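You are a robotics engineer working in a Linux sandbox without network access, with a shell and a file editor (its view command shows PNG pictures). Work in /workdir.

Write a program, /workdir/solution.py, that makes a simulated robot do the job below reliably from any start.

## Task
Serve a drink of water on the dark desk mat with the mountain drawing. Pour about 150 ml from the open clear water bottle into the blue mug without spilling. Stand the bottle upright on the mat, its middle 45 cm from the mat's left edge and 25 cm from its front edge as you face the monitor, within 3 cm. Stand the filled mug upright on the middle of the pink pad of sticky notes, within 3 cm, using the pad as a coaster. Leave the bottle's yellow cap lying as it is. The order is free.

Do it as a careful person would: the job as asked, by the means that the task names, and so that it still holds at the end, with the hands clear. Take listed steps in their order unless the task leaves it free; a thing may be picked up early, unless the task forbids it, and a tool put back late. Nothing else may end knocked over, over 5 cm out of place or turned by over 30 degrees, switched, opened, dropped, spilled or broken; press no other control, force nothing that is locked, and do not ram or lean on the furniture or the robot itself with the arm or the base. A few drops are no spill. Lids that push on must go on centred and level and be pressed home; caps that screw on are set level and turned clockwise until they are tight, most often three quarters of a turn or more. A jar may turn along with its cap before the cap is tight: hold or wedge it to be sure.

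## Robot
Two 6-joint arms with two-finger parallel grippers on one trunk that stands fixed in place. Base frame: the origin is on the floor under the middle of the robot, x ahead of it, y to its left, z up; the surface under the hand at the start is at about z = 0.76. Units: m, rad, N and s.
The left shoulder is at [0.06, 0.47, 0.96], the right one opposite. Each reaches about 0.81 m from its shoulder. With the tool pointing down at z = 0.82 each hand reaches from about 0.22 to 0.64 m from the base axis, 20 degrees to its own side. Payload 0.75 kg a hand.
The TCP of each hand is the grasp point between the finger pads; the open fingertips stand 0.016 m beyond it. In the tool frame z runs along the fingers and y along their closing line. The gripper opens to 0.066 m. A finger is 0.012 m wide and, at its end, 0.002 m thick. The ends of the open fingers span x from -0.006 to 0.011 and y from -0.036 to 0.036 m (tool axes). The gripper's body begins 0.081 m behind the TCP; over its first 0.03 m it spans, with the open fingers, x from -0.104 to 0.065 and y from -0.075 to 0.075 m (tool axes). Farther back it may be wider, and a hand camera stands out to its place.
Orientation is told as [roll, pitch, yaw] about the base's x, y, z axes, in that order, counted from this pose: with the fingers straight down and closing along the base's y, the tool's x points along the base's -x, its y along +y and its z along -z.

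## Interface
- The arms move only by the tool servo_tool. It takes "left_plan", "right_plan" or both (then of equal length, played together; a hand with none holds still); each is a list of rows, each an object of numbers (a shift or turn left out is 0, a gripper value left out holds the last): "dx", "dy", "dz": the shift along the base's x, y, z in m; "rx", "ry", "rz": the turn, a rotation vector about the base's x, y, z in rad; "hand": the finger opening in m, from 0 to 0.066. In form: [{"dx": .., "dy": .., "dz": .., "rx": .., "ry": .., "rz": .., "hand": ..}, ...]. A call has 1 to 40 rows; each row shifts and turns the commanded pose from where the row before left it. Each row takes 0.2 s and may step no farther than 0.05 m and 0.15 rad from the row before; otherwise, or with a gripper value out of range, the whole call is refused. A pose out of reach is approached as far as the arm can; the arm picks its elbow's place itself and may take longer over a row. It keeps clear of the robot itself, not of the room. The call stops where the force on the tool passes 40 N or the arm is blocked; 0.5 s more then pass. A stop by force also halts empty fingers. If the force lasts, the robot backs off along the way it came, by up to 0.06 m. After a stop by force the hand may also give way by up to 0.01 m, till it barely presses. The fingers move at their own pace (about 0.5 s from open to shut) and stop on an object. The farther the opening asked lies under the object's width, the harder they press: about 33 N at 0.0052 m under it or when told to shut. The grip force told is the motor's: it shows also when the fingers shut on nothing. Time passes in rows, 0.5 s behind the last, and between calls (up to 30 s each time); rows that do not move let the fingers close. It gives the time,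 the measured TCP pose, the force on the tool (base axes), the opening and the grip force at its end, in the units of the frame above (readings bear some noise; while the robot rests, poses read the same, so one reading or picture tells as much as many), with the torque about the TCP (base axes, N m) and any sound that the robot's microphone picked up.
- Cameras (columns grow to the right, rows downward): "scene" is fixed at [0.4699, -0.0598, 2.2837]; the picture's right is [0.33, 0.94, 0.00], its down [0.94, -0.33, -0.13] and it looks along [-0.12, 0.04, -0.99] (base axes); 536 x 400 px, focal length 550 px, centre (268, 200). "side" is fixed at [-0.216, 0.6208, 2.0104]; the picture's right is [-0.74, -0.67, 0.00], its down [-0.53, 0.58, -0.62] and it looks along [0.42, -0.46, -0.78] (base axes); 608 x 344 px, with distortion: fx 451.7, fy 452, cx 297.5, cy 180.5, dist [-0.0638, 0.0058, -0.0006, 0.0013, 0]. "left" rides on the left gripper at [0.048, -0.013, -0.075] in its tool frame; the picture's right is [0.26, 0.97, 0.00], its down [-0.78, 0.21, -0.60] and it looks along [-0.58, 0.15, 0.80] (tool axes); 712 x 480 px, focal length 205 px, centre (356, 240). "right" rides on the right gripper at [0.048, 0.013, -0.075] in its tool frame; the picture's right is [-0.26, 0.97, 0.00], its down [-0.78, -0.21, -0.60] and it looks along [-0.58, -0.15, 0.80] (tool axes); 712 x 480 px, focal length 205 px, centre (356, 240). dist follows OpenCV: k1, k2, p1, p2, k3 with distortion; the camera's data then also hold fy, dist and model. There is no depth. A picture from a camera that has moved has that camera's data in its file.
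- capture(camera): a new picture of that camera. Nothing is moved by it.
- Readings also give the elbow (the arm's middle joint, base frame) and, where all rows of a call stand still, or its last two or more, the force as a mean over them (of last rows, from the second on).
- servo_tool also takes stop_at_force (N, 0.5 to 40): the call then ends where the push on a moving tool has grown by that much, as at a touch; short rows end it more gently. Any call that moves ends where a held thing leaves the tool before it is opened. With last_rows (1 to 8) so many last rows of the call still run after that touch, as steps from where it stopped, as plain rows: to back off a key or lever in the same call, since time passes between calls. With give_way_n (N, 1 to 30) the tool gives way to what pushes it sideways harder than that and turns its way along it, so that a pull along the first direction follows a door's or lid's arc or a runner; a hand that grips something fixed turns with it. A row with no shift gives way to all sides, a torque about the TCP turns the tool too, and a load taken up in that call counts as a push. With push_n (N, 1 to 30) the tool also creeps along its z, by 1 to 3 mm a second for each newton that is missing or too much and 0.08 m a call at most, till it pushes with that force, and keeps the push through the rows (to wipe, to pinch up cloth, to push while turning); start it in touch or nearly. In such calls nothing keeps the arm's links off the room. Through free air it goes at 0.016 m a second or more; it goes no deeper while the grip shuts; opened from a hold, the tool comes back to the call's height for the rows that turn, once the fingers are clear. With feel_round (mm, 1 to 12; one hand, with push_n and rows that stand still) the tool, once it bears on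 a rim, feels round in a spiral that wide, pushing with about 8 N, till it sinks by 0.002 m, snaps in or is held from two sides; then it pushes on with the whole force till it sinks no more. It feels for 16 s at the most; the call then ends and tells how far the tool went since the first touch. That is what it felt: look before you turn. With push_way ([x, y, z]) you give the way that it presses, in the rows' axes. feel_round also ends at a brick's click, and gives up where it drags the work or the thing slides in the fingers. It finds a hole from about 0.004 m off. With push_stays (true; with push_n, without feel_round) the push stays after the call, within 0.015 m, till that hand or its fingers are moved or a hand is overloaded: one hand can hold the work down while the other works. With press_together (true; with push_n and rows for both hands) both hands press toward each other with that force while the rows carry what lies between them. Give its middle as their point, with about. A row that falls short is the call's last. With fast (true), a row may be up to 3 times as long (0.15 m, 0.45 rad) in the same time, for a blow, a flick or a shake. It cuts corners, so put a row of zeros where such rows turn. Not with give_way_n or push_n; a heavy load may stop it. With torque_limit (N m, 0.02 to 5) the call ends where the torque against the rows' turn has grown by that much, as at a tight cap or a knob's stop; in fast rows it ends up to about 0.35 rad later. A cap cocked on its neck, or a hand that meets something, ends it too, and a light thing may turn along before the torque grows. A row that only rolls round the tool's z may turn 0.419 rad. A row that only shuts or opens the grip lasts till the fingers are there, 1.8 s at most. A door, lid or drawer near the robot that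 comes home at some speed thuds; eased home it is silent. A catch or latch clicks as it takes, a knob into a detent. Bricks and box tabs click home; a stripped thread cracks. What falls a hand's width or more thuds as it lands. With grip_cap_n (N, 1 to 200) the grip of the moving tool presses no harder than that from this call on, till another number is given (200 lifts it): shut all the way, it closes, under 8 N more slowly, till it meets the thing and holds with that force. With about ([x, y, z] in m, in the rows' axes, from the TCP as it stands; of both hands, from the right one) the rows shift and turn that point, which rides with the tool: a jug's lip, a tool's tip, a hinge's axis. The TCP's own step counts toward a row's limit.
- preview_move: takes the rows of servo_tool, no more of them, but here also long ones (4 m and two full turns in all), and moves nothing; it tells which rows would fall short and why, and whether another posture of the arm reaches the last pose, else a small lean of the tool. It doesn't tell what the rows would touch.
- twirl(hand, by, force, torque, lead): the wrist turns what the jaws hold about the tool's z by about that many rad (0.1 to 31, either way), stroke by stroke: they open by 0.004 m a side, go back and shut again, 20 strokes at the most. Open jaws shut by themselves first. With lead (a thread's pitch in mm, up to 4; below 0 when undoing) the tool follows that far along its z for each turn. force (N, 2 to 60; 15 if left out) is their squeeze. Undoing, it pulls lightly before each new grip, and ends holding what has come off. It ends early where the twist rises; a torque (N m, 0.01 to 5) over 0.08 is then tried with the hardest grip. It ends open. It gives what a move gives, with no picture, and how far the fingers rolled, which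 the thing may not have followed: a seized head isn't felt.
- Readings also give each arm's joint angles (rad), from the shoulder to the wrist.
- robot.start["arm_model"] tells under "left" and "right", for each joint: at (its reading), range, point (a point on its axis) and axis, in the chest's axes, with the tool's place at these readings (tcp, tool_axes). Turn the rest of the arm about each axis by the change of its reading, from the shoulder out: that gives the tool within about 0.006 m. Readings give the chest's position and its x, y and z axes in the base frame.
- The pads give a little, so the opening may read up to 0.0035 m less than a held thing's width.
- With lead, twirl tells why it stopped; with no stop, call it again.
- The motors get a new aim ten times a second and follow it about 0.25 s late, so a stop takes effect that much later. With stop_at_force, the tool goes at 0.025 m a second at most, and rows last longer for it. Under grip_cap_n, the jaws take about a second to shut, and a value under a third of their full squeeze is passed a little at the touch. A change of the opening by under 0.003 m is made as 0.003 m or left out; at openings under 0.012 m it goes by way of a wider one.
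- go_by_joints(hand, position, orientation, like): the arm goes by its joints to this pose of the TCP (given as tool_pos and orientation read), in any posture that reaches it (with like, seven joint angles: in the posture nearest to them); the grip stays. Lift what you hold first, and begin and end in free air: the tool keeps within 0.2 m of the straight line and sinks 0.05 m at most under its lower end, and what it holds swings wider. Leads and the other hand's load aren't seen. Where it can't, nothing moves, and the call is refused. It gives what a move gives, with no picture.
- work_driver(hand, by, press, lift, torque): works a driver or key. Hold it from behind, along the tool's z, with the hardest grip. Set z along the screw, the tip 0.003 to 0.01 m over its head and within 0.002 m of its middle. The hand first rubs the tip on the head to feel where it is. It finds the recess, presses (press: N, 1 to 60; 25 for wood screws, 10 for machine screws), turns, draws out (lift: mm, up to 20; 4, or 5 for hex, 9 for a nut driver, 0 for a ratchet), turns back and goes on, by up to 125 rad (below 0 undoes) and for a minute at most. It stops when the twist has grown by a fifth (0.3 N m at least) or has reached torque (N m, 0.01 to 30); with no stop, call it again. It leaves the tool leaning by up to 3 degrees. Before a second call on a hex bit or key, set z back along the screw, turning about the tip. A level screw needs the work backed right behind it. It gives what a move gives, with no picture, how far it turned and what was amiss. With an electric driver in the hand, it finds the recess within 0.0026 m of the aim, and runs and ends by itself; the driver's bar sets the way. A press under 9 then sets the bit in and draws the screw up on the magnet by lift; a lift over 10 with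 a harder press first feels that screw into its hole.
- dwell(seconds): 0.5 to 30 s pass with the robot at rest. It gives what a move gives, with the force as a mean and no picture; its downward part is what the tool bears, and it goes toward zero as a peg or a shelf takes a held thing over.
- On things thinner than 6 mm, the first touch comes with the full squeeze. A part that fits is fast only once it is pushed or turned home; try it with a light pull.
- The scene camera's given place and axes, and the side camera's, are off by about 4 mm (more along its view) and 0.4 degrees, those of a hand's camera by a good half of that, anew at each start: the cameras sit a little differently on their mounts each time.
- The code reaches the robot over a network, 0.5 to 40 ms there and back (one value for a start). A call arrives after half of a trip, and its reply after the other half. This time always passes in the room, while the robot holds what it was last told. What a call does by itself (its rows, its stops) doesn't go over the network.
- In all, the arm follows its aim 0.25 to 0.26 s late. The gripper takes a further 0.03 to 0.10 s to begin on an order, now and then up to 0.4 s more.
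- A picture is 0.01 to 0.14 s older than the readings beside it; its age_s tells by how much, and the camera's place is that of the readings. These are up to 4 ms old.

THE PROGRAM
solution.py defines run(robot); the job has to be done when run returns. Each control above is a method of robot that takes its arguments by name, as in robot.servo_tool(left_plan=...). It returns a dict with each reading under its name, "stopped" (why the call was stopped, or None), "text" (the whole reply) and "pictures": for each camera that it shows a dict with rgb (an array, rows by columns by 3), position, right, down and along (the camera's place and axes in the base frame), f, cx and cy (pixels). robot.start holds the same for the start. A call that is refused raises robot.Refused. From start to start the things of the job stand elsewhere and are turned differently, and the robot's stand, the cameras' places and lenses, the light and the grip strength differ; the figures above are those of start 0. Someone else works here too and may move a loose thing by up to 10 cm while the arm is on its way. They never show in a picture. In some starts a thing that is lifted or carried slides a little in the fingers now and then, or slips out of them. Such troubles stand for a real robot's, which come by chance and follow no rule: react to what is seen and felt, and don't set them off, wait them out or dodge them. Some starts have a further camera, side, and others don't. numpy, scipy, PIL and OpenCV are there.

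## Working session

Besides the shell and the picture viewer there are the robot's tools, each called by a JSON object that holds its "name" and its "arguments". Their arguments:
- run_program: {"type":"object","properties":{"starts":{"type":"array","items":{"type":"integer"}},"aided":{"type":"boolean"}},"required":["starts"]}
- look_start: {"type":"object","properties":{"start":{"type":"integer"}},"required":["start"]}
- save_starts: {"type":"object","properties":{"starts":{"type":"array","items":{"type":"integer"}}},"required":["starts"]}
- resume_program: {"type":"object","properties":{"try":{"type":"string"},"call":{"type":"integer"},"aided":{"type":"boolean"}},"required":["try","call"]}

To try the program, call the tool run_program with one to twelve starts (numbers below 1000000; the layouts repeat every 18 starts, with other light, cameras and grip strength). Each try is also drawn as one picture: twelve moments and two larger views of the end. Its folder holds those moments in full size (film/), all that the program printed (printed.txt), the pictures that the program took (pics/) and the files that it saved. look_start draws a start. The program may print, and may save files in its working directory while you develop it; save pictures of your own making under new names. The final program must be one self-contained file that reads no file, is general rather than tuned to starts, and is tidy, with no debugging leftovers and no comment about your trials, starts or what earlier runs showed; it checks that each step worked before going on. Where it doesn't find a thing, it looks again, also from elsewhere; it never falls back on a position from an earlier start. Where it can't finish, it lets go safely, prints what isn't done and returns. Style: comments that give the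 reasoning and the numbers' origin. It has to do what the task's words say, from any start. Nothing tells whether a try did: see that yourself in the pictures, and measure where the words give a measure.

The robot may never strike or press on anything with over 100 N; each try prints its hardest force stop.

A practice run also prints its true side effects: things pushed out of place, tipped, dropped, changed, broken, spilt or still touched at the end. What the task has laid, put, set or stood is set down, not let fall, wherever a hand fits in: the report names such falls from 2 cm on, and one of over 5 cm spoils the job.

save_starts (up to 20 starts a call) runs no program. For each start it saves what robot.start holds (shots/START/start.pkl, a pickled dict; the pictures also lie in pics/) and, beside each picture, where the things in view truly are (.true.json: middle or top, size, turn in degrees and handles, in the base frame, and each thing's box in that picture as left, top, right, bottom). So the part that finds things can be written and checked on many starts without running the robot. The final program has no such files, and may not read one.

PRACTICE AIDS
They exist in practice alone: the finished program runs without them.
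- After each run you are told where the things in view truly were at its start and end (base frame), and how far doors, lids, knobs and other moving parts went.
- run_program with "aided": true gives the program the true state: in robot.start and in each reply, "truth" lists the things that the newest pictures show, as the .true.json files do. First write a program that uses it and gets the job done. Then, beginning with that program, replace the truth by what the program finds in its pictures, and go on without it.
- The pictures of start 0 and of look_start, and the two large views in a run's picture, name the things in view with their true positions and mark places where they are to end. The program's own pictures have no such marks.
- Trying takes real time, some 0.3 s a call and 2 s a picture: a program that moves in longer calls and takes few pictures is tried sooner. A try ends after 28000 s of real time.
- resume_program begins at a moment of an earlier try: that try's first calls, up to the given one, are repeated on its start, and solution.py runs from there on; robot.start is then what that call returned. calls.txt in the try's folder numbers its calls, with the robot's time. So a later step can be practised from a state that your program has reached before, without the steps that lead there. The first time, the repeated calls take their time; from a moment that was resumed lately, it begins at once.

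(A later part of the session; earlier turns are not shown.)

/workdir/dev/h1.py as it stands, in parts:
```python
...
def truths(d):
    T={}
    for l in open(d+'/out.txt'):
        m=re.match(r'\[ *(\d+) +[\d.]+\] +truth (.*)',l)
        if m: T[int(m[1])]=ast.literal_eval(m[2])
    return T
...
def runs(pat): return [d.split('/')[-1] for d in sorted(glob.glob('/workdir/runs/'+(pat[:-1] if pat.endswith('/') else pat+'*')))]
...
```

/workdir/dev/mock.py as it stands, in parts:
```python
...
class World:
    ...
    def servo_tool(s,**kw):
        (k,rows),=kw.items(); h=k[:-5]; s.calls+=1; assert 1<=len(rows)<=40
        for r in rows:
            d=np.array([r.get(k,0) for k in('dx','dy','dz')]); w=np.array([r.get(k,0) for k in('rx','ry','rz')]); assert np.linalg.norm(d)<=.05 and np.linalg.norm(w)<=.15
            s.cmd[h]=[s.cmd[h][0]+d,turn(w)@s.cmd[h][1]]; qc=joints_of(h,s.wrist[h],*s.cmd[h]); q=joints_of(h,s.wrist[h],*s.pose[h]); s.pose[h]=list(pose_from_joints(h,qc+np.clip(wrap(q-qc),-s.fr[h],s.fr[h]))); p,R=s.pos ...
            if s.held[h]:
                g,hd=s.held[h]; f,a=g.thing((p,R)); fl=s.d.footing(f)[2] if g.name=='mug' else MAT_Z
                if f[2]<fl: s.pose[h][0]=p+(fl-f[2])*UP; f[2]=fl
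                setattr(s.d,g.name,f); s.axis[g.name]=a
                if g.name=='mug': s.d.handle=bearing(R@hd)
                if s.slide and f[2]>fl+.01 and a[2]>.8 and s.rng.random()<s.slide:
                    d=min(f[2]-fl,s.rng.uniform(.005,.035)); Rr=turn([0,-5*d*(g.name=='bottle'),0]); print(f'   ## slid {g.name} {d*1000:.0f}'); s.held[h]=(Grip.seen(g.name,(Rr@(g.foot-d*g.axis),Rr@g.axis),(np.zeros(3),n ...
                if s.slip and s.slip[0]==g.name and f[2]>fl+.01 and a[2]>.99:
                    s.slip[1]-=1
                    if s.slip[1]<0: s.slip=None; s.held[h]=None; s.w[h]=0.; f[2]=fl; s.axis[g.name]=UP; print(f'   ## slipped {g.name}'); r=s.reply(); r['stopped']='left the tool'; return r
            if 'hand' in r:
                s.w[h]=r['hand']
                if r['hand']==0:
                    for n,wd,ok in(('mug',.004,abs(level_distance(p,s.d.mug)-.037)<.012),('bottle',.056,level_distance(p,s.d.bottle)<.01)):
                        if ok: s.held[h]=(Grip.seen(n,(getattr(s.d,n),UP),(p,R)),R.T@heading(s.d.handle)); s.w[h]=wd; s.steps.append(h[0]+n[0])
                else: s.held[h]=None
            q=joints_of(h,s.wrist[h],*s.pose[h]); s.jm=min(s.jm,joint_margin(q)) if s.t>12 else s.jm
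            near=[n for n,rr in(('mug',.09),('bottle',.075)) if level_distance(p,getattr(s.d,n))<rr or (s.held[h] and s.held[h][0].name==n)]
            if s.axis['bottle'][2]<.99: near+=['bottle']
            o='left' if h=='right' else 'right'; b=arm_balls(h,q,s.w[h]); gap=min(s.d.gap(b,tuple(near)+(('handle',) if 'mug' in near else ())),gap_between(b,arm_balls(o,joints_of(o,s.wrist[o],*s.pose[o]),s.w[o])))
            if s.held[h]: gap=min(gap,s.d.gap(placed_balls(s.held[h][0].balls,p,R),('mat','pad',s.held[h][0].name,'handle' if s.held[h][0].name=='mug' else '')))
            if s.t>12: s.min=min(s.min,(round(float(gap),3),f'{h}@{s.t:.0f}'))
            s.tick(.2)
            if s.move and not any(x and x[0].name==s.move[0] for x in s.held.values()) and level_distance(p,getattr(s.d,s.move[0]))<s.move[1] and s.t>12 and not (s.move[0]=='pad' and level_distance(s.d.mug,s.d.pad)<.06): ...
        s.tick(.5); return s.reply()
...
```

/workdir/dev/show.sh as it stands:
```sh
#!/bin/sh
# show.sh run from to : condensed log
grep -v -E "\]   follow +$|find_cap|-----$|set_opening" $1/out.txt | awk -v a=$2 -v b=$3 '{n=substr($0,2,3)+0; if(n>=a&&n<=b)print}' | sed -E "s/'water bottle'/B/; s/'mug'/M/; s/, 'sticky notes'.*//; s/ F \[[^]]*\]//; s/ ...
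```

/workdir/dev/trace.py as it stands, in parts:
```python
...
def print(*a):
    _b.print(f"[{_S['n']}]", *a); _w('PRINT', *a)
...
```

```bash
cd /workdir/dev && sed -i "s/                else: s.held\[h\]=None/                else: s.held[h]=None; s.axis=dict(mug=UP,bottle=UP)/" mock.py && python mock.py slide 1 9 | cut -c1-400 && python - <<'EOF'
from mock import *
for st in range(18):
    w=World(st,rng=np.random.default_rng(0)); d=w.d
    print(st,'mid',d.middle[:2],'pad-goal',(d.pad-d.goal)[:2],'mug-goal',(d.mug-d.goal)[:2],'bottle-goal',(d.bottle-d.goal)[:2])
EOF
grep -h "moved\|now stands" ../runs/00[78]*/printed.txt | head -20
```

```text
       ## slid bottle 25 | Setback: the bottle has slid in the fingers. |    ## slid bottle 23 | Setback: the bottle has slid in the fingers. | The mug holds 151 ml. | Done: the drink is served. | 
9 OK  lm rb rb rb rm ml 151 fill 380 t 288 calls 157 pics 137 gap (0.012, 'right@227') jm 0.29 cpu 5
0 mid [ 0.411 -0.054] pad-goal [-0.186  0.101] mug-goal [-0.04   0.299] bottle-goal [ 0.015 -0.039]
1 mid [ 0.41  -0.055] pad-goal [-0.191  0.058] mug-goal [-0.045  0.098] bottle-goal [ 0.01  -0.033]
2 mid [ 0.461 -0.004] pad-goal [-0.155  0.045] mug-goal [-0.043  0.074] bottle-goal [-0.04  -0.076]
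3 mid [ 0.41  -0.155] pad-goal [-0.152  0.058] mug-goal [-0.039  0.254] bottle-goal [-0.012 -0.129]
4 mid [ 0.411 -0.054] pad-goal [-0.115 -0.026] mug-goal [-0.066  0.24 ] bottle-goal [-0.131 -0.129]
5 mid [ 0.411 -0.154] pad-goal [-0.191  0.066] mug-goal [-0.029  0.176] bottle-goal [-0.015 -0.094]
6 mid [ 0.41  -0.055] pad-goal [-0.206 -0.029] mug-goal [-0.056  0.242] bottle-goal [ 0.016 -0.108]
7 mid [0.411 0.045] pad-goal [-0.165 -0.05 ] mug-goal [-0.131  0.097] bottle-goal [ 0.051 -0.153]
8 mid [ 0.411 -0.204] pad-goal [-0.093 -0.016] mug-goal [-0.013  0.254] bottle-goal [-0.042 -0.135]
9 mid [ 0.41  -0.105] pad-goal [-0.214 -0.085] mug-goal [0.034 0.161] bottle-goal [-0.052 -0.068]
10 mid [ 0.41  -0.055] pad-goal [-0.099 -0.037] mug-goal [-0.159  0.232] bottle-goal [ 0.023 -0.151]
11 mid [0.411 0.045] pad-goal [-0.176 -0.131] mug-goal [-0.038  0.301] bottle-goal [ 0.016 -0.028]
12 mid [ 0.41  -0.054] pad-goal [-0.154 -0.011] mug-goal [-0.109  0.25 ] bottle-goal [-0.155 -0.103]
13 mid [ 0.41  -0.154] pad-goal [-0.186  0.058] mug-goal [-0.129  0.234] bottle-goal [-0.153 -0.12 ]
14 mid [ 0.461 -0.104] pad-goal [-0.158  0.106] mug-goal [-0.072  0.227] bottle-goal [-0.011 -0.098]
15 mid [ 0.411 -0.204] pad-goal [-0.13  -0.064] mug-goal [-0.015  0.27 ] bottle-goal [-0.016 -0.119]
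16 mid [ 0.41  -0.205] pad-goal [-0.168 -0.019] mug-goal [-0.038  0.234] bottle-goal [-0.049 -0.083]
17 mid [ 0.411 -0.054] pad-goal [-0.206  0.044] mug-goal [-0.047  0.237] bottle-goal [-0.114 -0.132]
[45] The mug now stands at [ 0.4 -0.1].
[38] The pad now stands at [ 0.7 -0.5].
[247] The mug now stands at [ 0.4 -0. ].
```

```bash
cd /workdir && ls runs/008_start7; python - <<'EOF'
import sys; sys.path.insert(0,'dev')
from h1 import *
for run in runs('00[678]'):
    T=truths('runs/'+run); last={}; out=[]
    for n,t in sorted(T.items()):
        for k,(c,tilt) in t.items():
            c=np.array(c)
            if k in last and np.linalg.norm((c-last[k][1])[:2])>15 and (k=='sticky notes' or (abs(c[2]-first[k][2])<2 and abs(last[k][1][2]-first[k][2])<2 and n-last[k][0]<6)): out.append((k,last[k][0],n,(c-last[k][1])[:2].tolist()))
            if k not in last:
                if not last: first={}
                first[k]=c
            last[k]=(n,c)
    print(run,out)
EOF
```

```text
calls.txt
film
film.png
log.pkl
out.txt
pics
printed.txt
solution.py
006_start3 []
006_start8 []
007_start1 []
007_start10 []
007_start12 []
007_start16 [('water bottle', 27, 31, [0.0, -18.0])]
007_start2 []
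007_start4 []
007_start6 []
007_start9 []
008_start11 []
008_start13 []
008_start14 []
008_start15 []
008_start17 []
008_start19 []
008_start20 []
008_start26 []
008_start3 []
008_start34 []
008_start5 []
008_start7 [('mug', 12, 14, [67.0, -30.0])]
```

{"name": "run_program", "arguments": {"starts": [11,14,26,34,40,41,42,43,44,45,46,48], "aided": true}}

```text
start 11: the program ran to its end; ended at 262 s after 221 calls; force stops 0; side effects: none; picture: runs/009_start11/film.png
truly, at the start (base frame, m): water bottle middle [0.478, 0.016, 0.87], turned -145.0 degrees; mug middle [0.424, 0.363, 0.811], turned 90.0 degrees; desk mat top [0.37, 0.06, 0.763], turned -90.0 degrees; sticky notes middle [0.286, -0.087, 0.768], turned 74.0 degrees; speaker middle [0.728, -0.731, 1.058], turned -117.0 degrees; amplifier volume knob middle [0.591, 0.332, 0.902], turned to 0.0 degrees (shut 0.0, open 270.0); amplifier valve middle [0.67, 0.296, 0.966], turned -90.0 degrees; monitor screen middle [0.689, 0.13, 1.184], turned to -0.0 degrees (shut 0.0, open 14.0); headphones middle [0.766, -0.508, 0.992], turned 4.0 degrees; speaker stand middle [0.726, -0.727, 0.838], turned -117.0 degrees; mini computer middle [0.686, -0.347, 0.961], turned -91.0 degrees; headphone charging cradle middle [0.766, -0.508, 0.884], turned -90.0 degrees; drive dock middle [0.686, -0.348, 0.894], turned -91.0 degrees; media keypad middle [0.636, -0.399, 0.768], turned -89.0 degrees; valve amplifier middle [0.677, 0.358, 0.906], turned -90.0 degrees; portable drive middle [0.682, 0.228, 0.895], turned -90.0 degrees
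truly, at the end (base frame, m): water bottle middle [0.461, 0.043, 0.87], turned -135.0 degrees; mug middle [0.287, -0.077, 0.821], turned 83.0 degrees; desk mat top [0.37, 0.06, 0.763], turned -90.0 degrees; sticky notes middle [0.286, -0.087, 0.768], turned 74.0 degrees; speaker middle [0.728, -0.731, 1.058], turned -117.0 degrees; mini computer middle [0.686, -0.347, 0.961], turned -91.0 degrees; headphones middle [0.766, -0.508, 0.992], turned 4.0 degrees; speaker stand middle [0.726, -0.727, 0.838], turned -117.0 degrees; drive dock middle [0.686, -0.348, 0.894], turned -91.0 degrees; headphone charging cradle middle [0.766, -0.508, 0.884], turned -90.0 degrees; amplifier volume knob middle [0.591, 0.332, 0.902], turned to 0.0 degrees (shut 0.0, open 270.0)
truly, parts that move: amplifier volume knob turns from 0 (shut) to 270 (open) degrees: 0 at the start, 0 to 0 on the way, 0 at the end; monitor screen turns from 0 (shut) to 14 (open) degrees: -0 at the start, -0 to -0 on the way, -0 at the end; amplifier gain switch turns from 0 (shut) to 34 (open) degrees: -0 at the start, -0 to -0 on the way, -0 at the end; amplifier power switch turns from 0 (shut) to 34 (open) degrees: -0 at the start, -0 to -0 on the way, -0 at the end; screen standby button slides from 0 (shut) to 2 (open) mm: -0 at the start, -0 to -0 on the way, -0 at the end; headphone level knob turns from 0 (shut) to 270 (open) degrees: 0 at the start, 0 to 0 on the way, 0 at the end; watch puck turns from 0 (shut) to 88 (open) degrees: 0 at the start, 0 to 0 on the way, 0 at the end; mute button slides from 0 (shut) to 2 (open) mm: -0 at the start, -0 to -0 on the way, -0 at the end
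[23] Setback: the mug has slid in the fingers.
[196] The mug holds 147 ml.
[221] Done: the drink is served.
bottle-goal [-1.   0.3  0. ] mug-pad [-2.4 -6.6 10. ]

start 14: the program ran to its end; ended at 203 s after 179 calls; force stops 0; side effects: none; picture: runs/009_start14/film.png
truly, at the start (base frame, m): water bottle middle [0.501, -0.203, 0.87], turned -84.0 degrees; mug middle [0.44, 0.14, 0.811], turned 90.0 degrees; desk mat top [0.42, -0.09, 0.763], turned -90.0 degrees; sticky notes middle [0.354, 0.001, 0.768], turned 63.0 degrees; desk mat middle [0.461, -0.104, 0.762], turned -90.0 degrees; amplifier volume knob middle [0.641, 0.182, 0.902], turned to 0.0 degrees (shut 0.0, open 270.0); lid middle [0.4, -0.33, 0.77], turned -90.0 degrees
truly, at the end (base frame, m): water bottle middle [0.507, -0.103, 0.87], turned -61.0 degrees; mug middle [0.35, 0.015, 0.821], turned 97.0 degrees; desk mat top [0.42, -0.09, 0.763], turned -90.0 degrees; sticky notes middle [0.354, 0.001, 0.768], turned 63.0 degrees; mini computer middle [0.736, -0.497, 0.961], turned -91.0 degrees; lid middle [0.4, -0.33, 0.77], turned -90.0 degrees; headphone level knob middle [0.634, -0.316, 0.942], turned to 0.0 degrees (shut 0.0, open 270.0); drive dock middle [0.736, -0.498, 0.894], turned -91.0 degrees; watch puck middle [0.595, -0.376, 0.793], turned to 0.0 degrees (shut 0.0, open 88.0); wireless charger middle [0.619, -0.412, 0.77], turned -89.0 degrees; media keypad middle [0.686, -0.549, 0.768], turned -89.0 degrees
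truly, parts that move: amplifier volume knob turns from 0 (shut) to 270 (open) degrees: 0 at the start, 0 to 0 on the way, 0 at the end; computer power button slides from 0 (shut) to 2 (open) mm: -0 at the start, -0 to -0 on the way, -0 at the end; screen standby button slides from 0 (shut) to 2 (open) mm: -0 at the start, -0 to -0 on the way, -0 at the end; mute button slides from 0 (shut) to 2 (open) mm: -0 at the start, -0 to -0 on the way, -0 at the end; headphone level knob turns from 0 (shut) to 270 (open) degrees: 0 at the start, 0 to 0 on the way, 0 at the end; watch puck turns from 0 (shut) to 88 (open) degrees: 0 at the start, 0 to 0 on the way, 0 at the end; previous track key slides from 0 (shut) to 3 (open) mm: -0 at the start, -0 to -0 on the way, -0 at the end; input button slides from 0 (shut) to 2 (open) mm: -0 at the start, -0 to -0 on the way, -0 at the end
[14] Setback: the mug is not where it was.
[162] The mug holds 160 ml.
[179] Done: the drink is served.
bottle-goal [-3.   2.5  0. ] mug-pad [-3.4 -3.6 10. ]

start 26: the program ran to its end; ended at 257 s after 217 calls; force stops 0; side effects: none; picture: runs/009_start26/film.png
truly, at the start (base frame, m): water bottle middle [0.42, -0.34, 0.87], turned -90.0 degrees; mug middle [0.449, 0.067, 0.811], turned 90.0 degrees; desk mat top [0.37, -0.19, 0.763], turned -90.0 degrees; sticky notes middle [0.369, -0.221, 0.768], turned 52.0 degrees; amplifier volume knob middle [0.591, 0.082, 0.902], turned to 0.0 degrees (shut 0.0, open 270.0); amplifier valve middle [0.67, 0.046, 0.966], turned -90.0 degrees; desk mat middle [0.41, -0.205, 0.762], turned -90.0 degrees; headphone level knob middle [0.584, -0.416, 0.942], turned to 0.0 degrees (shut 0.0, open 270.0); monitor screen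 middle [0.689, -0.12, 1.184], turned to -0.0 degrees (shut 0.0, open 14.0); valve amplifier middle [0.677, 0.108, 0.906], turned -90.0 degrees; lid middle [0.35, -0.43, 0.77], turned -90.0 degrees; remote control middle [0.628, -0.006, 0.826], turned -90.0 degrees
truly, at the end (base frame, m): water bottle middle [0.46, -0.215, 0.87], turned -117.0 degrees; mug middle [0.373, -0.203, 0.821], turned 85.0 degrees; desk mat top [0.37, -0.19, 0.763], turned -90.0 degrees; sticky notes middle [0.369, -0.221, 0.768], turned 52.0 degrees; lid middle [0.35, -0.43, 0.77], turned -90.0 degrees; computer power button middle [0.589, -0.535, 0.979], slid to -0.0 (shut 0.0, open 0.002); headphone level knob middle [0.584, -0.416, 0.942], turned to 0.0 degrees (shut 0.0, open 270.0); input button middle [0.591, -0.416, 0.898], slid to -0.0 (shut 0.0, open 0.002); watch puck middle [0.545, -0.476, 0.793], turned to 0.0 degrees (shut 0.0, open 88.0); wireless charger middle [0.569, -0.512, 0.77], turned -89.0 degrees
truly, parts that move: amplifier volume knob turns from 0 (shut) to 270 (open) degrees: 0 at the start, 0 to 0 on the way, 0 at the end; headphone level knob turns from 0 (shut) to 270 (open) degrees: 0 at the start, 0 to 0 on the way, 0 at the end; monitor screen turns from 0 (shut) to 14 (open) degrees: -0 at the start, -0 to -0 on the way, -0 at the end; computer power button slides from 0 (shut) to 2 (open) mm: -0 at the start, -0 to -0 on the way, -0 at the end; input button slides from 0 (shut) to 2 (open) mm: -0 at the start, -0 to -0 on the way, -0 at the end; watch puck turns from 0 (shut) to 88 (open) degrees: 0 at the start, 0 to 0 on the way, 0 at the end; amplifier power switch turns from 0 (shut) to 34 (open) degrees: -0 at the start, -0 to -0 on the way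, -0 at the end; screen standby button slides from 0 (shut) to 2 (open) mm: -0 at the start, -0 to -0 on the way, -0 at the end
[158] The mug holds 151 ml.
[217] Done: the drink is served.
bottle-goal [-3.  -9.4  0. ] mug-pad [ 2.7 -3.1 10. ]

start 34: the program ran to its end; ended at 213 s after 183 calls; force stops 0; side effects: none; picture: runs/009_start34/film.png
truly, at the start (base frame, m): water bottle middle [0.412, -0.289, 0.87], turned -51.0 degrees; mug middle [0.423, 0.046, 0.811], turned 90.0 degrees; desk mat top [0.37, -0.19, 0.763], turned -90.0 degrees; sticky notes middle [0.293, -0.225, 0.768], turned 174.0 degrees; amplifier volume knob middle [0.591, 0.082, 0.902], turned to 0.0 degrees (shut 0.0, open 270.0); amplifier valve middle [0.67, 0.046, 0.966], turned -90.0 degrees; desk mat middle [0.41, -0.205, 0.762], turned -90.0 degrees; remote control middle [0.628, -0.006, 0.826], turned -90.0 degrees; headphone level knob middle [0.584, -0.416, 0.942], turned to 0.0 degrees (shut 0.0, open 270.0); valve amplifier middle [0.677, 0.108, 0.906], turned -90.0 degrees; portable drive middle [0.682, -0.022, 0.895], turned -90.0 degrees; lid middle [0.35, -0.43, 0.77], turned -90.0 degrees; organiser tray middle [0.646, -0.006, 0.825], turned -90.0 degrees; monitor screen middle [0.689, -0.12, 1.184], turned to -0.0 degrees (shut 0.0, open 14.0)
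truly, at the end (base frame, m): water bottle middle [0.46, -0.197, 0.87], turned -83.0 degrees; mug middle [0.289, -0.207, 0.821], turned 115.0 degrees; desk mat top [0.37, -0.19, 0.763], turned -90.0 degrees; sticky notes middle [0.293, -0.224, 0.768], turned 174.0 degrees; lid middle [0.35, -0.43, 0.77], turned -90.0 degrees; computer power button middle [0.589, -0.535, 0.979], slid to -0.0 (shut 0.0, open 0.002); headphone level knob middle [0.584, -0.416, 0.942], turned to 0.0 degrees (shut 0.0, open 270.0); watch puck middle [0.545, -0.476, 0.793], turned to 0.0 degrees (shut 0.0, open 88.0); wireless charger middle [0.569, -0.512, 0.77], turned -89.0 degrees
truly, parts that move: amplifier volume knob turns from 0 (shut) to 270 (open) degrees: 0 at the start, 0 to 0 on the way, 0 at the end; headphone level knob turns from 0 (shut) to 270 (open) degrees: 0 at the start, 0 to 0 on the way, 0 at the end; monitor screen turns from 0 (shut) to 14 (open) degrees: -0 at the start, -0 to -0 on the way, -0 at the end; watch puck turns from 0 (shut) to 88 (open) degrees: 0 at the start, 0 to 0 on the way, 0 at the end; computer power button slides from 0 (shut) to 2 (open) mm: -0 at the start, -0 to -0 on the way, -0 at the end; input button slides from 0 (shut) to 2 (open) mm: -0 at the start, -0 to -0 on the way, -0 at the end; laptop lid turns from 0 (shut) to 125 (open) degrees: 0 at the start, 0 to 0 on the way, 0 at the end; screen standby button slides from 0 (shut) to 2 (open) mm: -0 at the start, -0 to -0 on the way, -0 at the end
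[125] The mug holds 143 ml.
[183] Done: the drink is served.
bottle-goal [-1.   8.3  0. ] mug-pad [ 1.3 -1.  10. ]

start 40: the program ran to its end; ended at 244 s after 198 calls; force stops 0; side effects: none; picture: runs/009_start40/film.png
truly, at the start (base frame, m): water bottle middle [0.331, -0.184, 0.87], turned 122.0 degrees; mug middle [0.396, 0.203, 0.811], turned 90.0 degrees; desk mat top [0.37, -0.04, 0.763], turned -90.0 degrees; sticky notes middle [0.347, -0.081, 0.768], turned -83.0 degrees; desk mat middle [0.411, -0.054, 0.762], turned -90.0 degrees; lid middle [0.35, -0.28, 0.77], turned -90.0 degrees; amplifier volume knob middle [0.591, 0.232, 0.902], turned to 0.0 degrees (shut 0.0, open 270.0); headphone level knob middle [0.584, -0.266, 0.942], turned to 0.0 degrees (shut 0.0, open 270.0); amplifier valve middle [0.67, 0.196, 0.966], turned -90.0 degrees; remote control middle [0.628, 0.144, 0.826], turned -90.0 degrees; computer power button middle [0.589, -0.385, 0.979], slid to -0.0 (shut 0.0, open 0.002); monitor screen middle [0.689, 0.03, 1.184], turned to -0.0 degrees (shut 0.0, open 14.0); headphone amplifier middle [0.67, -0.236, 0.94], turned -90.0 degrees; portable drive middle [0.682, 0.129, 0.895], turned -90.0 degrees
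truly, at the end (base frame, m): water bottle middle [0.455, -0.054, 0.87], turned 96.0 degrees; mug middle [0.347, -0.068, 0.821], turned 99.0 degrees; desk mat top [0.37, -0.04, 0.763], turned -90.0 degrees; sticky notes middle [0.347, -0.082, 0.768], turned -82.0 degrees; computer power button middle [0.589, -0.385, 0.979], slid to -0.0 (shut 0.0, open 0.002); lid middle [0.35, -0.28, 0.77], turned -90.0 degrees
truly, parts that move: amplifier volume knob turns from 0 (shut) to 270 (open) degrees: 0 at the start, 0 to 0 on the way, 0 at the end; headphone level knob turns from 0 (shut) to 270 (open) degrees: 0 at the start, 0 to 0 on the way, 0 at the end; computer power button slides from 0 (shut) to 2 (open) mm: -0 at the start, -0 to -0 on the way, -0 at the end; monitor screen turns from 0 (shut) to 14 (open) degrees: -0 at the start, -0 to -0 on the way, -0 at the end; laptop lid turns from 0 (shut) to 125 (open) degrees: 0 at the start, 0 to 0 on the way, 0 at the end; amplifier gain switch turns from 0 (shut) to 34 (open) degrees: -0 at the start, -0 to -0 on the way, -0 at the end; amplifier power switch turns from 0 (shut) to 34 (open) degrees: -0 at the start, -0 to -0 on the way, -0 at the end; screen standby button slides from 0 (shut) to 2 (open) mm: -0 at the start, -0 to -0 on the way, -0 at the end
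[130] The mug holds 147 ml.
[198] Done: the drink is served.
bottle-goal [-7.   2.5  0. ] mug-pad [ 0.9 -4.9 10. ]

start 41: the program ran to its end; ended at 194 s after 166 calls; force stops 0; side effects: none; picture: runs/009_start41/film.png
truly, at the start (base frame, m): water bottle middle [0.447, -0.249, 0.87], turned 123.0 degrees; mug middle [0.433, 0.039, 0.811], turned 90.0 degrees; desk mat top [0.37, -0.14, 0.763], turned -90.0 degrees; sticky notes middle [0.271, -0.089, 0.768], turned 48.0 degrees; headphone level knob middle [0.584, -0.366, 0.942], turned to 0.0 degrees (shut 0.0, open 270.0); desk mat middle [0.41, -0.155, 0.762], turned -90.0 degrees; input button middle [0.591, -0.366, 0.898], slid to -0.0 (shut 0.0, open 0.002); lid middle [0.35, -0.38, 0.77], turned -90.0 degrees; amplifier volume knob middle [0.591, 0.132, 0.902], turned to 0.0 degrees (shut 0.0, open 270.0); headphone amplifier middle [0.67, -0.337, 0.94], turned -90.0 degrees; remote control middle [0.628, -0.204, 0.826], turned -90.0 degrees; audio converter middle [0.671, -0.333, 0.897], turned -90.0 degrees; organiser tray middle [0.646, -0.196, 0.825], turned -90.0 degrees; monitor screen middle [0.689, -0.07, 1.184], turned to -0.0 degrees (shut 0.0, open 14.0); watch puck middle [0.545, -0.426, 0.793], turned to 0.0 degrees (shut 0.0, open 88.0); amplifier valve middle [0.67, 0.096, 0.966], turned -90.0 degrees
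truly, at the end (base frame, m): water bottle middle [0.459, -0.156, 0.87], turned 152.0 degrees; mug middle [0.269, -0.081, 0.821], turned 85.0 degrees; desk mat top [0.37, -0.14, 0.763], turned -90.0 degrees; sticky notes middle [0.271, -0.09, 0.768], turned 48.0 degrees; mini computer middle [0.686, -0.547, 0.961], turned -91.0 degrees; headphone level knob middle [0.584, -0.366, 0.942], turned to 0.0 degrees (shut 0.0, open 270.0); drive dock middle [0.686, -0.548, 0.894], turned -91.0 degrees; watch puck middle [0.545, -0.426, 0.793], turned to 0.0 degrees (shut 0.0, open 88.0); lid middle [0.35, -0.38, 0.77], turned -90.0 degrees; wireless charger middle [0.569, -0.462, 0.77], turned -89.0 degrees; monitor power button middle [0.691, -0.396, 1.046], slid to -0.0 (shut 0.0, open 0.002); headphone amplifier middle [0.67, -0.337, 0.94], turned -90.0 degrees; headphones middle [0.766, -0.708, 0.992], turned 4.0 degrees; audio converter middle [0.671, -0.333, 0.897], turned -90.0 degrees; headphone charging cradle middle [0.766, -0.708, 0.884], turned -90.0 degrees
truly, parts that move: headphone level knob turns from 0 (shut) to 270 (open) degrees: 0 at the start, 0 to 0 on the way, 0 at the end; input button slides from 0 (shut) to 2 (open) mm: -0 at the start, -0 to -0 on the way, -0 at the end; amplifier volume knob turns from 0 (shut) to 270 (open) degrees: 0 at the start, 0 to 0 on the way, 0 at the end; monitor screen turns from 0 (shut) to 14 (open) degrees: -0 at the start, -0 to -0 on the way, -0 at the end; watch puck turns from 0 (shut) to 88 (open) degrees: 0 at the start, 0 to 0 on the way, 0 at the end; computer power button slides from 0 (shut) to 2 (open) mm: -0 at the start, -0 to -0 on the way, -0 at the end; screen standby button slides from 0 (shut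) to 2 (open) mm: -0 at the start, -0 to -0 on the way, -0 at the end; play key slides from 0 (shut) to 3 (open) mm: -0 at the start, -0 to -0 on the way, -0 at the end
[150] The mug holds 158 ml.
[166] Done: the drink is served.
bottle-goal [-3.   0.1  0. ] mug-pad [-4.2 -6.2 10. ]

start 42: the program ran to its end; ended at 186 s after 161 calls; force stops 0; side effects: none; picture: runs/009_start42/film.png
truly, at the start (base frame, m): water bottle middle [0.477, -0.164, 0.87], turned 119.0 degrees; mug middle [0.405, 0.204, 0.811], turned 90.0 degrees; desk mat top [0.37, -0.04, 0.763], turned -90.0 degrees; sticky notes middle [0.255, -0.085, 0.768], turned -20.0 degrees; headphone level knob middle [0.584, -0.266, 0.942], turned to 0.0 degrees (shut 0.0, open 270.0); lid middle [0.35, -0.28, 0.77], turned -90.0 degrees; amplifier volume knob middle [0.591, 0.232, 0.902], turned to 0.0 degrees (shut 0.0, open 270.0); desk mat middle [0.411, -0.054, 0.762], turned -90.0 degrees; input button middle [0.592, -0.266, 0.898], slid to -0.0 (shut 0.0, open 0.002); computer power button middle [0.589, -0.385, 0.979], slid to -0.0 (shut 0.0, open 0.002); amplifier valve middle [0.67, 0.196, 0.966], turned -90.0 degrees; headphone amplifier middle [0.67, -0.236, 0.94], turned -90.0 degrees; remote control middle [0.628, 0.144, 0.826], turned -90.0 degrees; remote control middle [0.628, -0.104, 0.826], turned -90.0 degrees; watch puck middle [0.545, -0.326, 0.793], turned to 0.0 degrees (shut 0.0, open 88.0); audio converter middle [0.671, -0.233, 0.897], turned -90.0 degrees
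truly, at the end (base frame, m): water bottle middle [0.465, -0.059, 0.87], turned 147.0 degrees; mug middle [0.265, -0.071, 0.821], turned 61.0 degrees; desk mat top [0.37, -0.04, 0.763], turned -90.0 degrees; sticky notes middle [0.255, -0.085, 0.768], turned -20.0 degrees; mini computer middle [0.686, -0.447, 0.961], turned -91.0 degrees; drive dock middle [0.686, -0.448, 0.894], turned -91.0 degrees; headphones middle [0.766, -0.608, 0.992], turned 4.0 degrees; speaker middle [0.728, -0.831, 1.058], turned -117.0 degrees; headphone level knob middle [0.584, -0.266, 0.942], turned to 0.0 degrees (shut 0.0, open 270.0); wireless charger middle [0.569, -0.362, 0.77], turned -89.0 degrees; watch puck middle [0.545, -0.326, 0.793], turned to 0.0 degrees (shut 0.0, open 88.0); lid middle [0.35, -0.28, 0.77], turned -90.0 degrees
truly, parts that move: headphone level knob turns from 0 (shut) to 270 (open) degrees: 0 at the start, 0 to 0 on the way, 0 at the end; amplifier volume knob turns from 0 (shut) to 270 (open) degrees: 0 at the start, 0 to 0 on the way, 0 at the end; input button slides from 0 (shut) to 2 (open) mm: -0 at the start, -0 to -0 on the way, -0 at the end; computer power button slides from 0 (shut) to 2 (open) mm: -0 at the start, -0 to -0 on the way, -0 at the end; watch puck turns from 0 (shut) to 88 (open) degrees: 0 at the start, 0 to 0 on the way, 0 at the end; monitor screen turns from 0 (shut) to 14 (open) degrees: -0 at the start, -0 to -0 on the way, -0 at the end; mute button slides from 0 (shut) to 2 (open) mm: -0 at the start, -0 to -0 on the way, -0 at the end; next track key slides from 0 (shut) to 3 (open) mm: -0 at the start, -0 to -0 on the way, -0 at the end
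[145] The mug holds 152 ml.
[161] Done: the drink is served.
bottle-goal [ 5.  -5.7  0. ] mug-pad [ 0.  -2.2 10. ]

start 43: the program ran to its end; ended at 184 s after 161 calls; force stops 0; side effects: none; picture: runs/009_start43/film.png
truly, at the start (base frame, m): water bottle middle [0.513, -0.109, 0.87], turned 20.0 degrees; mug middle [0.331, 0.159, 0.811], turned 90.0 degrees; desk mat top [0.37, 0.06, 0.763], turned -90.0 degrees; sticky notes middle [0.297, -0.006, 0.768], turned -79.0 degrees; speaker middle [0.728, -0.731, 1.058], turned -117.0 degrees; amplifier volume knob middle [0.591, 0.332, 0.902], turned to 0.0 degrees (shut 0.0, open 270.0); monitor screen middle [0.689, 0.13, 1.184], turned to -0.0 degrees (shut 0.0, open 14.0); desk mat middle [0.411, 0.045, 0.762], turned -90.0 degrees; amplifier valve middle [0.67, 0.296, 0.966], turned -90.0 degrees; speaker stand middle [0.726, -0.727, 0.838], turned -117.0 degrees; lens cover middle [0.639, 0.146, 1.4], turned to -0.0 degrees (shut 0.0, open 150.0)
truly, at the end (base frame, m): water bottle middle [0.464, 0.044, 0.87], turned 57.0 degrees; mug middle [0.293, 0.009, 0.821], turned 99.0 degrees; desk mat top [0.37, 0.06, 0.763], turned -90.0 degrees; sticky notes middle [0.297, -0.006, 0.768], turned -79.0 degrees; speaker middle [0.728, -0.731, 1.058], turned -117.0 degrees; mini computer middle [0.686, -0.347, 0.961], turned -91.0 degrees; headphones middle [0.766, -0.508, 0.992], turned 4.0 degrees; speaker stand middle [0.726, -0.727, 0.838], turned -117.0 degrees; amplifier volume knob middle [0.591, 0.332, 0.902], turned to 0.0 degrees (shut 0.0, open 270.0); drive dock middle [0.686, -0.348, 0.894], turned -91.0 degrees
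truly, parts that move: amplifier volume knob turns from 0 (shut) to 270 (open) degrees: 0 at the start, 0 to 0 on the way, 0 at the end; monitor screen turns from 0 (shut) to 14 (open) degrees: -0 at the start, -0 to -0 on the way, -0 at the end; lens cover turns from 0 (shut) to 150 (open) degrees: -0 at the start, -0 to -0 on the way, -0 at the end; amplifier gain switch turns from 0 (shut) to 34 (open) degrees: -0 at the start, -0 to -0 on the way, -0 at the end; amplifier power switch turns from 0 (shut) to 34 (open) degrees: -0 at the start, -0 to -0 on the way, -0 at the end; headphone level knob turns from 0 (shut) to 270 (open) degrees: 0 at the start, 0 to 0 on the way, 0 at the end; mute button slides from 0 (shut) to 2 (open) mm: -0 at the start, -0 to -0 on the way, -0 at the end; watch puck turns from 0 (shut) to 88 (open) degrees: 0 at the start, 0 to 0 on the way, 0 at the end
[144] The mug holds 143 ml.
[161] Done: the drink is served.
bottle-goal [1.  0.4 0. ] mug-pad [-3.9 -4.8 10. ]

start 44: the program ran to its end; ended at 252 s after 210 calls; force stops 0; side effects: none; picture: runs/009_start44/film.png
truly, at the start (base frame, m): water bottle middle [0.42, -0.34, 0.87], turned -90.0 degrees; mug middle [0.449, 0.067, 0.811], turned 90.0 degrees; desk mat top [0.37, -0.19, 0.763], turned -90.0 degrees; sticky notes middle [0.369, -0.221, 0.768], turned 52.0 degrees; amplifier volume knob middle [0.591, 0.082, 0.902], turned to 0.0 degrees (shut 0.0, open 270.0); desk mat middle [0.411, -0.204, 0.762], turned -90.0 degrees; amplifier valve middle [0.67, 0.046, 0.966], turned -90.0 degrees; headphone level knob middle [0.584, -0.416, 0.942], turned to 0.0 degrees (shut 0.0, open 270.0); lid middle [0.35, -0.43, 0.77], turned -90.0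 degrees; remote control middle [0.628, -0.006, 0.826], turned -90.0 degrees; valve amplifier middle [0.677, 0.108, 0.906], turned -90.0 degrees; monitor screen middle [0.689, -0.12, 1.184], turned to -0.0 degrees (shut 0.0, open 14.0); portable drive middle [0.682, -0.022, 0.895], turned -90.0 degrees; organiser tray middle [0.646, -0.006, 0.825], turned -90.0 degrees
truly, at the end (base frame, m): water bottle middle [0.457, -0.212, 0.87], turned -141.0 degrees; mug middle [0.366, -0.209, 0.821], turned 103.0 degrees; desk mat top [0.37, -0.19, 0.763], turned -90.0 degrees; sticky notes middle [0.37, -0.221, 0.768], turned 51.0 degrees; lid middle [0.35, -0.43, 0.77], turned -90.0 degrees; computer power button middle [0.589, -0.535, 0.979], slid to -0.0 (shut 0.0, open 0.002); headphone level knob middle [0.584, -0.416, 0.942], turned to 0.0 degrees (shut 0.0, open 270.0); watch puck middle [0.545, -0.476, 0.793], turned to 0.0 degrees (shut 0.0, open 88.0); wireless charger middle [0.569, -0.512, 0.77], turned -89.0 degrees
truly, parts that move: amplifier volume knob turns from 0 (shut) to 270 (open) degrees: 0 at the start, 0 to 0 on the way, 0 at the end; headphone level knob turns from 0 (shut) to 270 (open) degrees: 0 at the start, 0 to 0 on the way, 0 at the end; monitor screen turns from 0 (shut) to 14 (open) degrees: -0 at the start, -0 to -0 on the way, -0 at the end; computer power button slides from 0 (shut) to 2 (open) mm: -0 at the start, -0 to -0 on the way, -0 at the end; watch puck turns from 0 (shut) to 88 (open) degrees: 0 at the start, 0 to 0 on the way, 0 at the end; input button slides from 0 (shut) to 2 (open) mm: -0 at the start, -0 to -0 on the way, -0 at the end; amplifier gain switch turns from 0 (shut) to 34 (open) degrees: -0 at the start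, -0 to -0 on the way, -0 at the end; amplifier power switch turns from 0 (shut) to 34 (open) degrees: -0 at the start, -0 to -0 on the way, -0 at the end
[156] The mug holds 151 ml.
[210] Done: the drink is served.
bottle-goal [-3.  -5.4  0. ] mug-pad [ 1.2 -7.7 10. ]

start 45: the program ran to its end; ended at 241 s after 213 calls; force stops 0; side effects: none; picture: runs/009_start45/film.png
truly, at the start (base frame, m): water bottle middle [0.409, -0.174, 0.87], turned -158.0 degrees; mug middle [0.495, 0.073, 0.811], turned 90.0 degrees; desk mat top [0.37, -0.09, 0.763], turned -90.0 degrees; sticky notes middle [0.247, -0.191, 0.768], turned 95.0 degrees; headphone level knob middle [0.584, -0.316, 0.942], turned to 0.0 degrees (shut 0.0, open 270.0); lid middle [0.35, -0.33, 0.77], turned -90.0 degrees; desk mat middle [0.411, -0.104, 0.762], turned -90.0 degrees; amplifier volume knob middle [0.591, 0.182, 0.902], turned to 0.0 degrees (shut 0.0, open 270.0); headphone amplifier middle [0.67, -0.286, 0.94], turned -90.0 degrees; monitor screen middle [0.689, -0.02, 1.184], turned to -0.0 degrees (shut 0.0, open 14.0); amplifier valve middle [0.67, 0.146, 0.966], turned -90.0 degrees; remote control middle [0.628, -0.154, 0.826], turned -90.0 degrees; audio converter middle [0.671, -0.283, 0.897], turned -90.0 degrees; remote control middle [0.628, 0.094, 0.826], turned -90.0 degrees; watch puck middle [0.545, -0.376, 0.793], turned to 0.0 degrees (shut 0.0, open 88.0)
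truly, at the end (base frame, m): water bottle middle [0.463, -0.104, 0.87], turned 144.0 degrees; mug middle [0.245, -0.176, 0.821], turned 104.0 degrees; desk mat top [0.37, -0.09, 0.763], turned -90.0 degrees; sticky notes middle [0.248, -0.19, 0.768], turned 96.0 degrees; computer power button middle [0.589, -0.435, 0.979], slid to -0.0 (shut 0.0, open 0.002); lid middle [0.35, -0.33, 0.77], turned -90.0 degrees; headphone level knob middle [0.584, -0.316, 0.942], turned to 0.0 degrees (shut 0.0, open 270.0); watch puck middle [0.545, -0.376, 0.793], turned to 0.0 degrees (shut 0.0, open 88.0); wireless charger middle [0.569, -0.412, 0.77], turned -89.0 degrees
truly, parts that move: headphone level knob turns from 0 (shut) to 270 (open) degrees: 0 at the start, 0 to 0 on the way, 0 at the end; amplifier volume knob turns from 0 (shut) to 270 (open) degrees: 0 at the start, 0 to 0 on the way, 0 at the end; monitor screen turns from 0 (shut) to 14 (open) degrees: -0 at the start, -0 to -0 on the way, -0 at the end; watch puck turns from 0 (shut) to 88 (open) degrees: 0 at the start, 0 to 0 on the way, 0 at the end; computer power button slides from 0 (shut) to 2 (open) mm: -0 at the start, -0 to -0 on the way, -0 at the end; monitor turntable turns from 0 (shut) to 6 (open) degrees: 0 at the start, 0 to 0 on the way, 0 at the end; screen standby button slides from 0 (shut) to 2 (open) mm: -0 at the start, -0 to -0 on the way, -0 at the end; amplifier gain switch turns from 0 (shut) to 34 (open) degrees: -0 at the start, -0 to -0 on the way, -0 at the end
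[163] The mug holds 145 ml.
[213] Done: the drink is served.
bottle-goal [1.  2.3 0. ] mug-pad [ 0.6 -2.5 10. ]

start 46: the program ran to its end; ended at 291 s after 249 calls; force stops 0; side effects: none; picture: runs/009_start46/film.png
truly, at the start (base frame, m): water bottle middle [0.484, -0.207, 0.87], turned 168.0 degrees; mug middle [0.302, 0.194, 0.811], turned 90.0 degrees; desk mat top [0.37, -0.04, 0.763], turned -90.0 degrees; sticky notes middle [0.362, -0.093, 0.768], turned 34.0 degrees; desk mat middle [0.41, -0.055, 0.762], turned -90.0 degrees; amplifier volume knob middle [0.591, 0.232, 0.902], turned to 0.0 degrees (shut 0.0, open 270.0); speaker middle [0.728, -0.831, 1.058], turned -117.0 degrees; amplifier valve middle [0.67, 0.196, 0.966], turned -90.0 degrees; remote control middle [0.628, 0.144, 0.826], turned -90.0 degrees; monitor screen middle [0.689, 0.03, 1.184], turned to -0.0 degrees (shut 0.0, open 14.0); portable drive middle [0.682, 0.128, 0.895], turned -90.0 degrees; organiser tray middle [0.647, 0.144, 0.825], turned -90.0 degrees
truly, at the end (base frame, m): water bottle middle [0.458, -0.057, 0.87], turned -176.0 degrees; mug middle [0.368, -0.084, 0.821], turned 84.0 degrees; desk mat top [0.37, -0.04, 0.763], turned -90.0 degrees; sticky notes middle [0.362, -0.093, 0.768], turned 34.0 degrees; lid middle [0.35, -0.28, 0.77], turned -90.0 degrees
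truly, parts that move: amplifier volume knob turns from 0 (shut) to 270 (open) degrees: 0 at the start, 0 to 0 on the way, 0 at the end; monitor screen turns from 0 (shut) to 14 (open) degrees: -0 at the start, -0 to -0 on the way, -0 at the end; computer power button slides from 0 (shut) to 2 (open) mm: -0 at the start, -0 to -0 on the way, -0 at the end; amplifier power switch turns from 0 (shut) to 34 (open) degrees: -0 at the start, -0 to -0 on the way, -0 at the end; amplifier gain switch turns from 0 (shut) to 34 (open) degrees: -0 at the start, -0 to -0 on the way, -0 at the end; screen standby button slides from 0 (shut) to 2 (open) mm: -0 at the start, -0 to -0 on the way, -0 at the end; headphone level knob turns from 0 (shut) to 270 (open) degrees: 0 at the start, 0 to 0 on the way, 0 at the end; watch puck turns from 0 (shut) to 88 (open) degrees: 0 at the start, 0 to 0 on the way, 0 at the end
[15] Setback: the mug is not where it was.
[16] The mug now stands at [0.4 0.1].
[32] Setback: the mug has slid in the fingers.
[197] The mug holds 154 ml.
[249] Done: the drink is served.
bottle-goal [-5.   0.6  0. ] mug-pad [-1.5 -7.6 10. ]

start 48: the program ran to its end; ended at 214 s after 176 calls; force stops 0; side effects: none; picture: runs/009_start48/film.png
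truly, at the start (base frame, m): water bottle middle [0.306, -0.158, 0.87], turned -89.0 degrees; mug middle [0.352, 0.213, 0.811], turned 90.0 degrees; desk mat top [0.37, -0.04, 0.763], turned -90.0 degrees; sticky notes middle [0.307, -0.066, 0.768], turned 15.0 degrees; desk mat middle [0.41, -0.055, 0.762], turned -90.0 degrees; amplifier volume knob middle [0.591, 0.232, 0.902], turned to 0.0 degrees (shut 0.0, open 270.0); lid middle [0.35, -0.28, 0.77], turned -90.0 degrees; headphone level knob middle [0.584, -0.266, 0.942], turned to 0.0 degrees (shut 0.0, open 270.0); amplifier valve middle [0.67, 0.196, 0.966], turned -90.0 degrees; remote control middle [0.628, 0.144, 0.826], turned -90.0 degrees; portable drive middle [0.682, 0.128, 0.895], turned -90.0 degrees; valve amplifier middle [0.677, 0.258, 0.906], turned -90.0 degrees; organiser tray middle [0.647, 0.144, 0.825], turned -90.0 degrees; remote control middle [0.628, -0.104, 0.826], turned -90.0 degrees; monitor screen middle [0.689, 0.03, 1.184], turned to -0.0 degrees (shut 0.0, open 14.0); headphone amplifier middle [0.67, -0.237, 0.94], turned -90.0 degrees
truly, at the end (base frame, m): water bottle middle [0.454, -0.052, 0.87], turned -139.0 degrees; mug middle [0.313, -0.053, 0.821], turned 78.0 degrees; desk mat top [0.37, -0.04, 0.763], turned -90.0 degrees; sticky notes middle [0.307, -0.067, 0.768], turned 15.0 degrees; mini computer middle [0.686, -0.447, 0.961], turned -91.0 degrees; drive dock middle [0.686, -0.448, 0.894], turned -91.0 degrees; media keypad middle [0.636, -0.499, 0.768], turned -89.0 degrees; headphones middle [0.766, -0.608, 0.992], turned 4.0 degrees; speaker middle [0.728, -0.831, 1.058], turned -117.0 degrees; headphone level knob middle [0.584, -0.266, 0.942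], turned to 0.0 degrees (shut 0.0, open 270.0); wireless charger middle [0.569, -0.362, 0.77], turned -89.0 degrees; watch puck middle [0.545, -0.326, 0.793], turned to 0.0 degrees (shut 0.0, open 88.0); lid middle [0.35, -0.28, 0.77], turned -90.0 degrees
truly, parts that move: amplifier volume knob turns from 0 (shut) to 270 (open) degrees: 0 at the start, 0 to 0 on the way, 0 at the end; headphone level knob turns from 0 (shut) to 270 (open) degrees: 0 at the start, 0 to 0 on the way, 0 at the end; monitor screen turns from 0 (shut) to 14 (open) degrees: -0 at the start, -0 to -0 on the way, -0 at the end; computer power button slides from 0 (shut) to 2 (open) mm: -0 at the start, -0 to -0 on the way, -0 at the end; amplifier gain switch turns from 0 (shut) to 34 (open) degrees: -0 at the start, -0 to -0 on the way, -0 at the end; amplifier power switch turns from 0 (shut) to 34 (open) degrees: -0 at the start, -0 to -0 on the way, -0 at the end; screen standby button slides from 0 (shut) to 2 (open) mm: -0 at the start, -0 to -0 on the way, -0 at the end; watch puck turns from 0 (shut) to 88 (open) degrees: 0 at the start, 0 to 0 on the way, 0 at the end
[119] The mug holds 145 ml.
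[176] Done: the drink is served.
bottle-goal [-7.   6.3  0. ] mug-pad [-1.  -6.4 10. ]
```

```bash
cd /workdir; wc -l src/*.py; dev/show.sh runs/009_start14 10 18 | cut -c1-260 | head -60
```

```text
  536 src/p1_vision.py
  447 src/p2_plan.py
  686 src/p3_job.py
 1669 total
[ 10 14.2] truth {B: ([501, -203, 870], 0), M: ([440, 140, 811], 0)
[ 10 14.2] locate span 3 [ 3.9 -4.3 -0.2] [-0.1 0.2 -0.1] (0.8s)
[ 10 14.2] correct left offs [ 1.7 -1. -0.9 -2.1 1.9 0.1] q [-36.4 77.8 94.3 1. 72.9 43.2] 
[ 10 14.2] plan_route room [89.5 55. ] min 55.0 len 152.6 
[ 11 17] move left to [403.9 130.6 931. ] err(tool) [ 2.3 -1.4 4.7] rot [0.6 0.2 0.4] w 0.0299 sl [ 2. 16. 7. 5. 5. 5.] 
[ 12 17] truth {B: ([501, -203, 870], 0), M: ([440, 140, 811], 0)
[ 12 17] locate span 3 [-2.9 -0.2 3.1] [-0. -0. 0.2] (0.8s)
[ 12 17] correct left offs [ 1.4 -0.5 -0.7 -2. 2.2 -0.4] q [-46.1 52.2 66.1 1.9 74.7 58.4] 
[ 12 17] find_mug [439.8 122.7 763. ] q 0.71 
[ 12 17] fit_rim [440. 121.3 763. ] q 0.79 
[ 12 17] fit_rim [440. 121.3 763. ] q 0.79 
[ 13 19.1] move left to [404.1 129.2 876. ] err(tool) [-0.3 -0.1 -0.3] rot [0.2 0.2 0.1] w 0.0299 sl [ 2. 16. 7. 5. 5. 5.] 
[ 14 19.1] truth {B: ([501, -203, 870], 0), M: ([407, 197, 811], 0)
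[ 14 19.1] locate span 3 [ 0.3 -0.2 -0.1] [-0.1 -0.1 -0.1] (0.7s)
[ 14 19.1] correct left offs [ 1.4 -0.5 -0.7 -2.1 2.1 -0.3] q [-46.2 48.1 69.8 2.1 66.6 58.1] 
[ 14 19.1] find_mug [433.8 144.7 763. ] q 0.02 
[ 14 19.1] fit_rim [432. 145. 763.] q 0.14 
[ 14 19.1] fit_rim [441.8 120.3 763. ] q 0.10 
[ 14 19.1] PRINT Setback: the mug is not where it was.
[ 15 19.1] truth {B: ([501, -203, 870], 0), M: ([407, 197, 811], 0)
[ 15 19.1] find_pad [355.5 -0.9 763. ] q 0.76 
[ 15 19.1] find_mug [407.8 180.6 763. ] q 0.42 
[ 15 19.1] find_bottle [ 499.8 -203.4 763. ] q 0.18 
[ 16 21.7] move left to [404.2 128.6 933. ] err(tool) [-0.8 1.7 5. ] rot [-0.1 0.1 -0.3] w 0.0299 sl [ 2. 16. 7. 5. 5. 5.] 
[ 16 21.7] plan_route room [52. 59.1] min 52.0 len 472.7 
[ 17 25.5] move left to [ 240. 550. 1060.] err(tool) [ -3.2 -1.9 -13.5] rot [-1. -1. 0.7] w 0.0299 sl [ 2. 16. 7. 5. 5. 5.] 
[ 18 25.5] truth {B: ([501, -203, 870], 0), M: ([407, 197, 811], 0)
[ 18 25.5] find_pad [355.4 1.2 763. ] q 0.76 
[ 18 25.5] find_mug [407.8 178.6 763. ] q 0.68 
[ 18 25.5] fit_rim [407.4 178.9 763. ] q 0.61 
[ 18 25.5] find_handle 93.0 
[ 18 25.5] find_bottle [ 499.8 -203.4 763. ] q 0.19 
[ 18 25.5] carry_mug left pitch 90.0 side 1.0 az -100.0->-102.8 to [355.4 1.2 773. ] merit 30.6
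[ 18 25.5] plan_route room [56.6 55. ] min 55.0 len 409.5 
```

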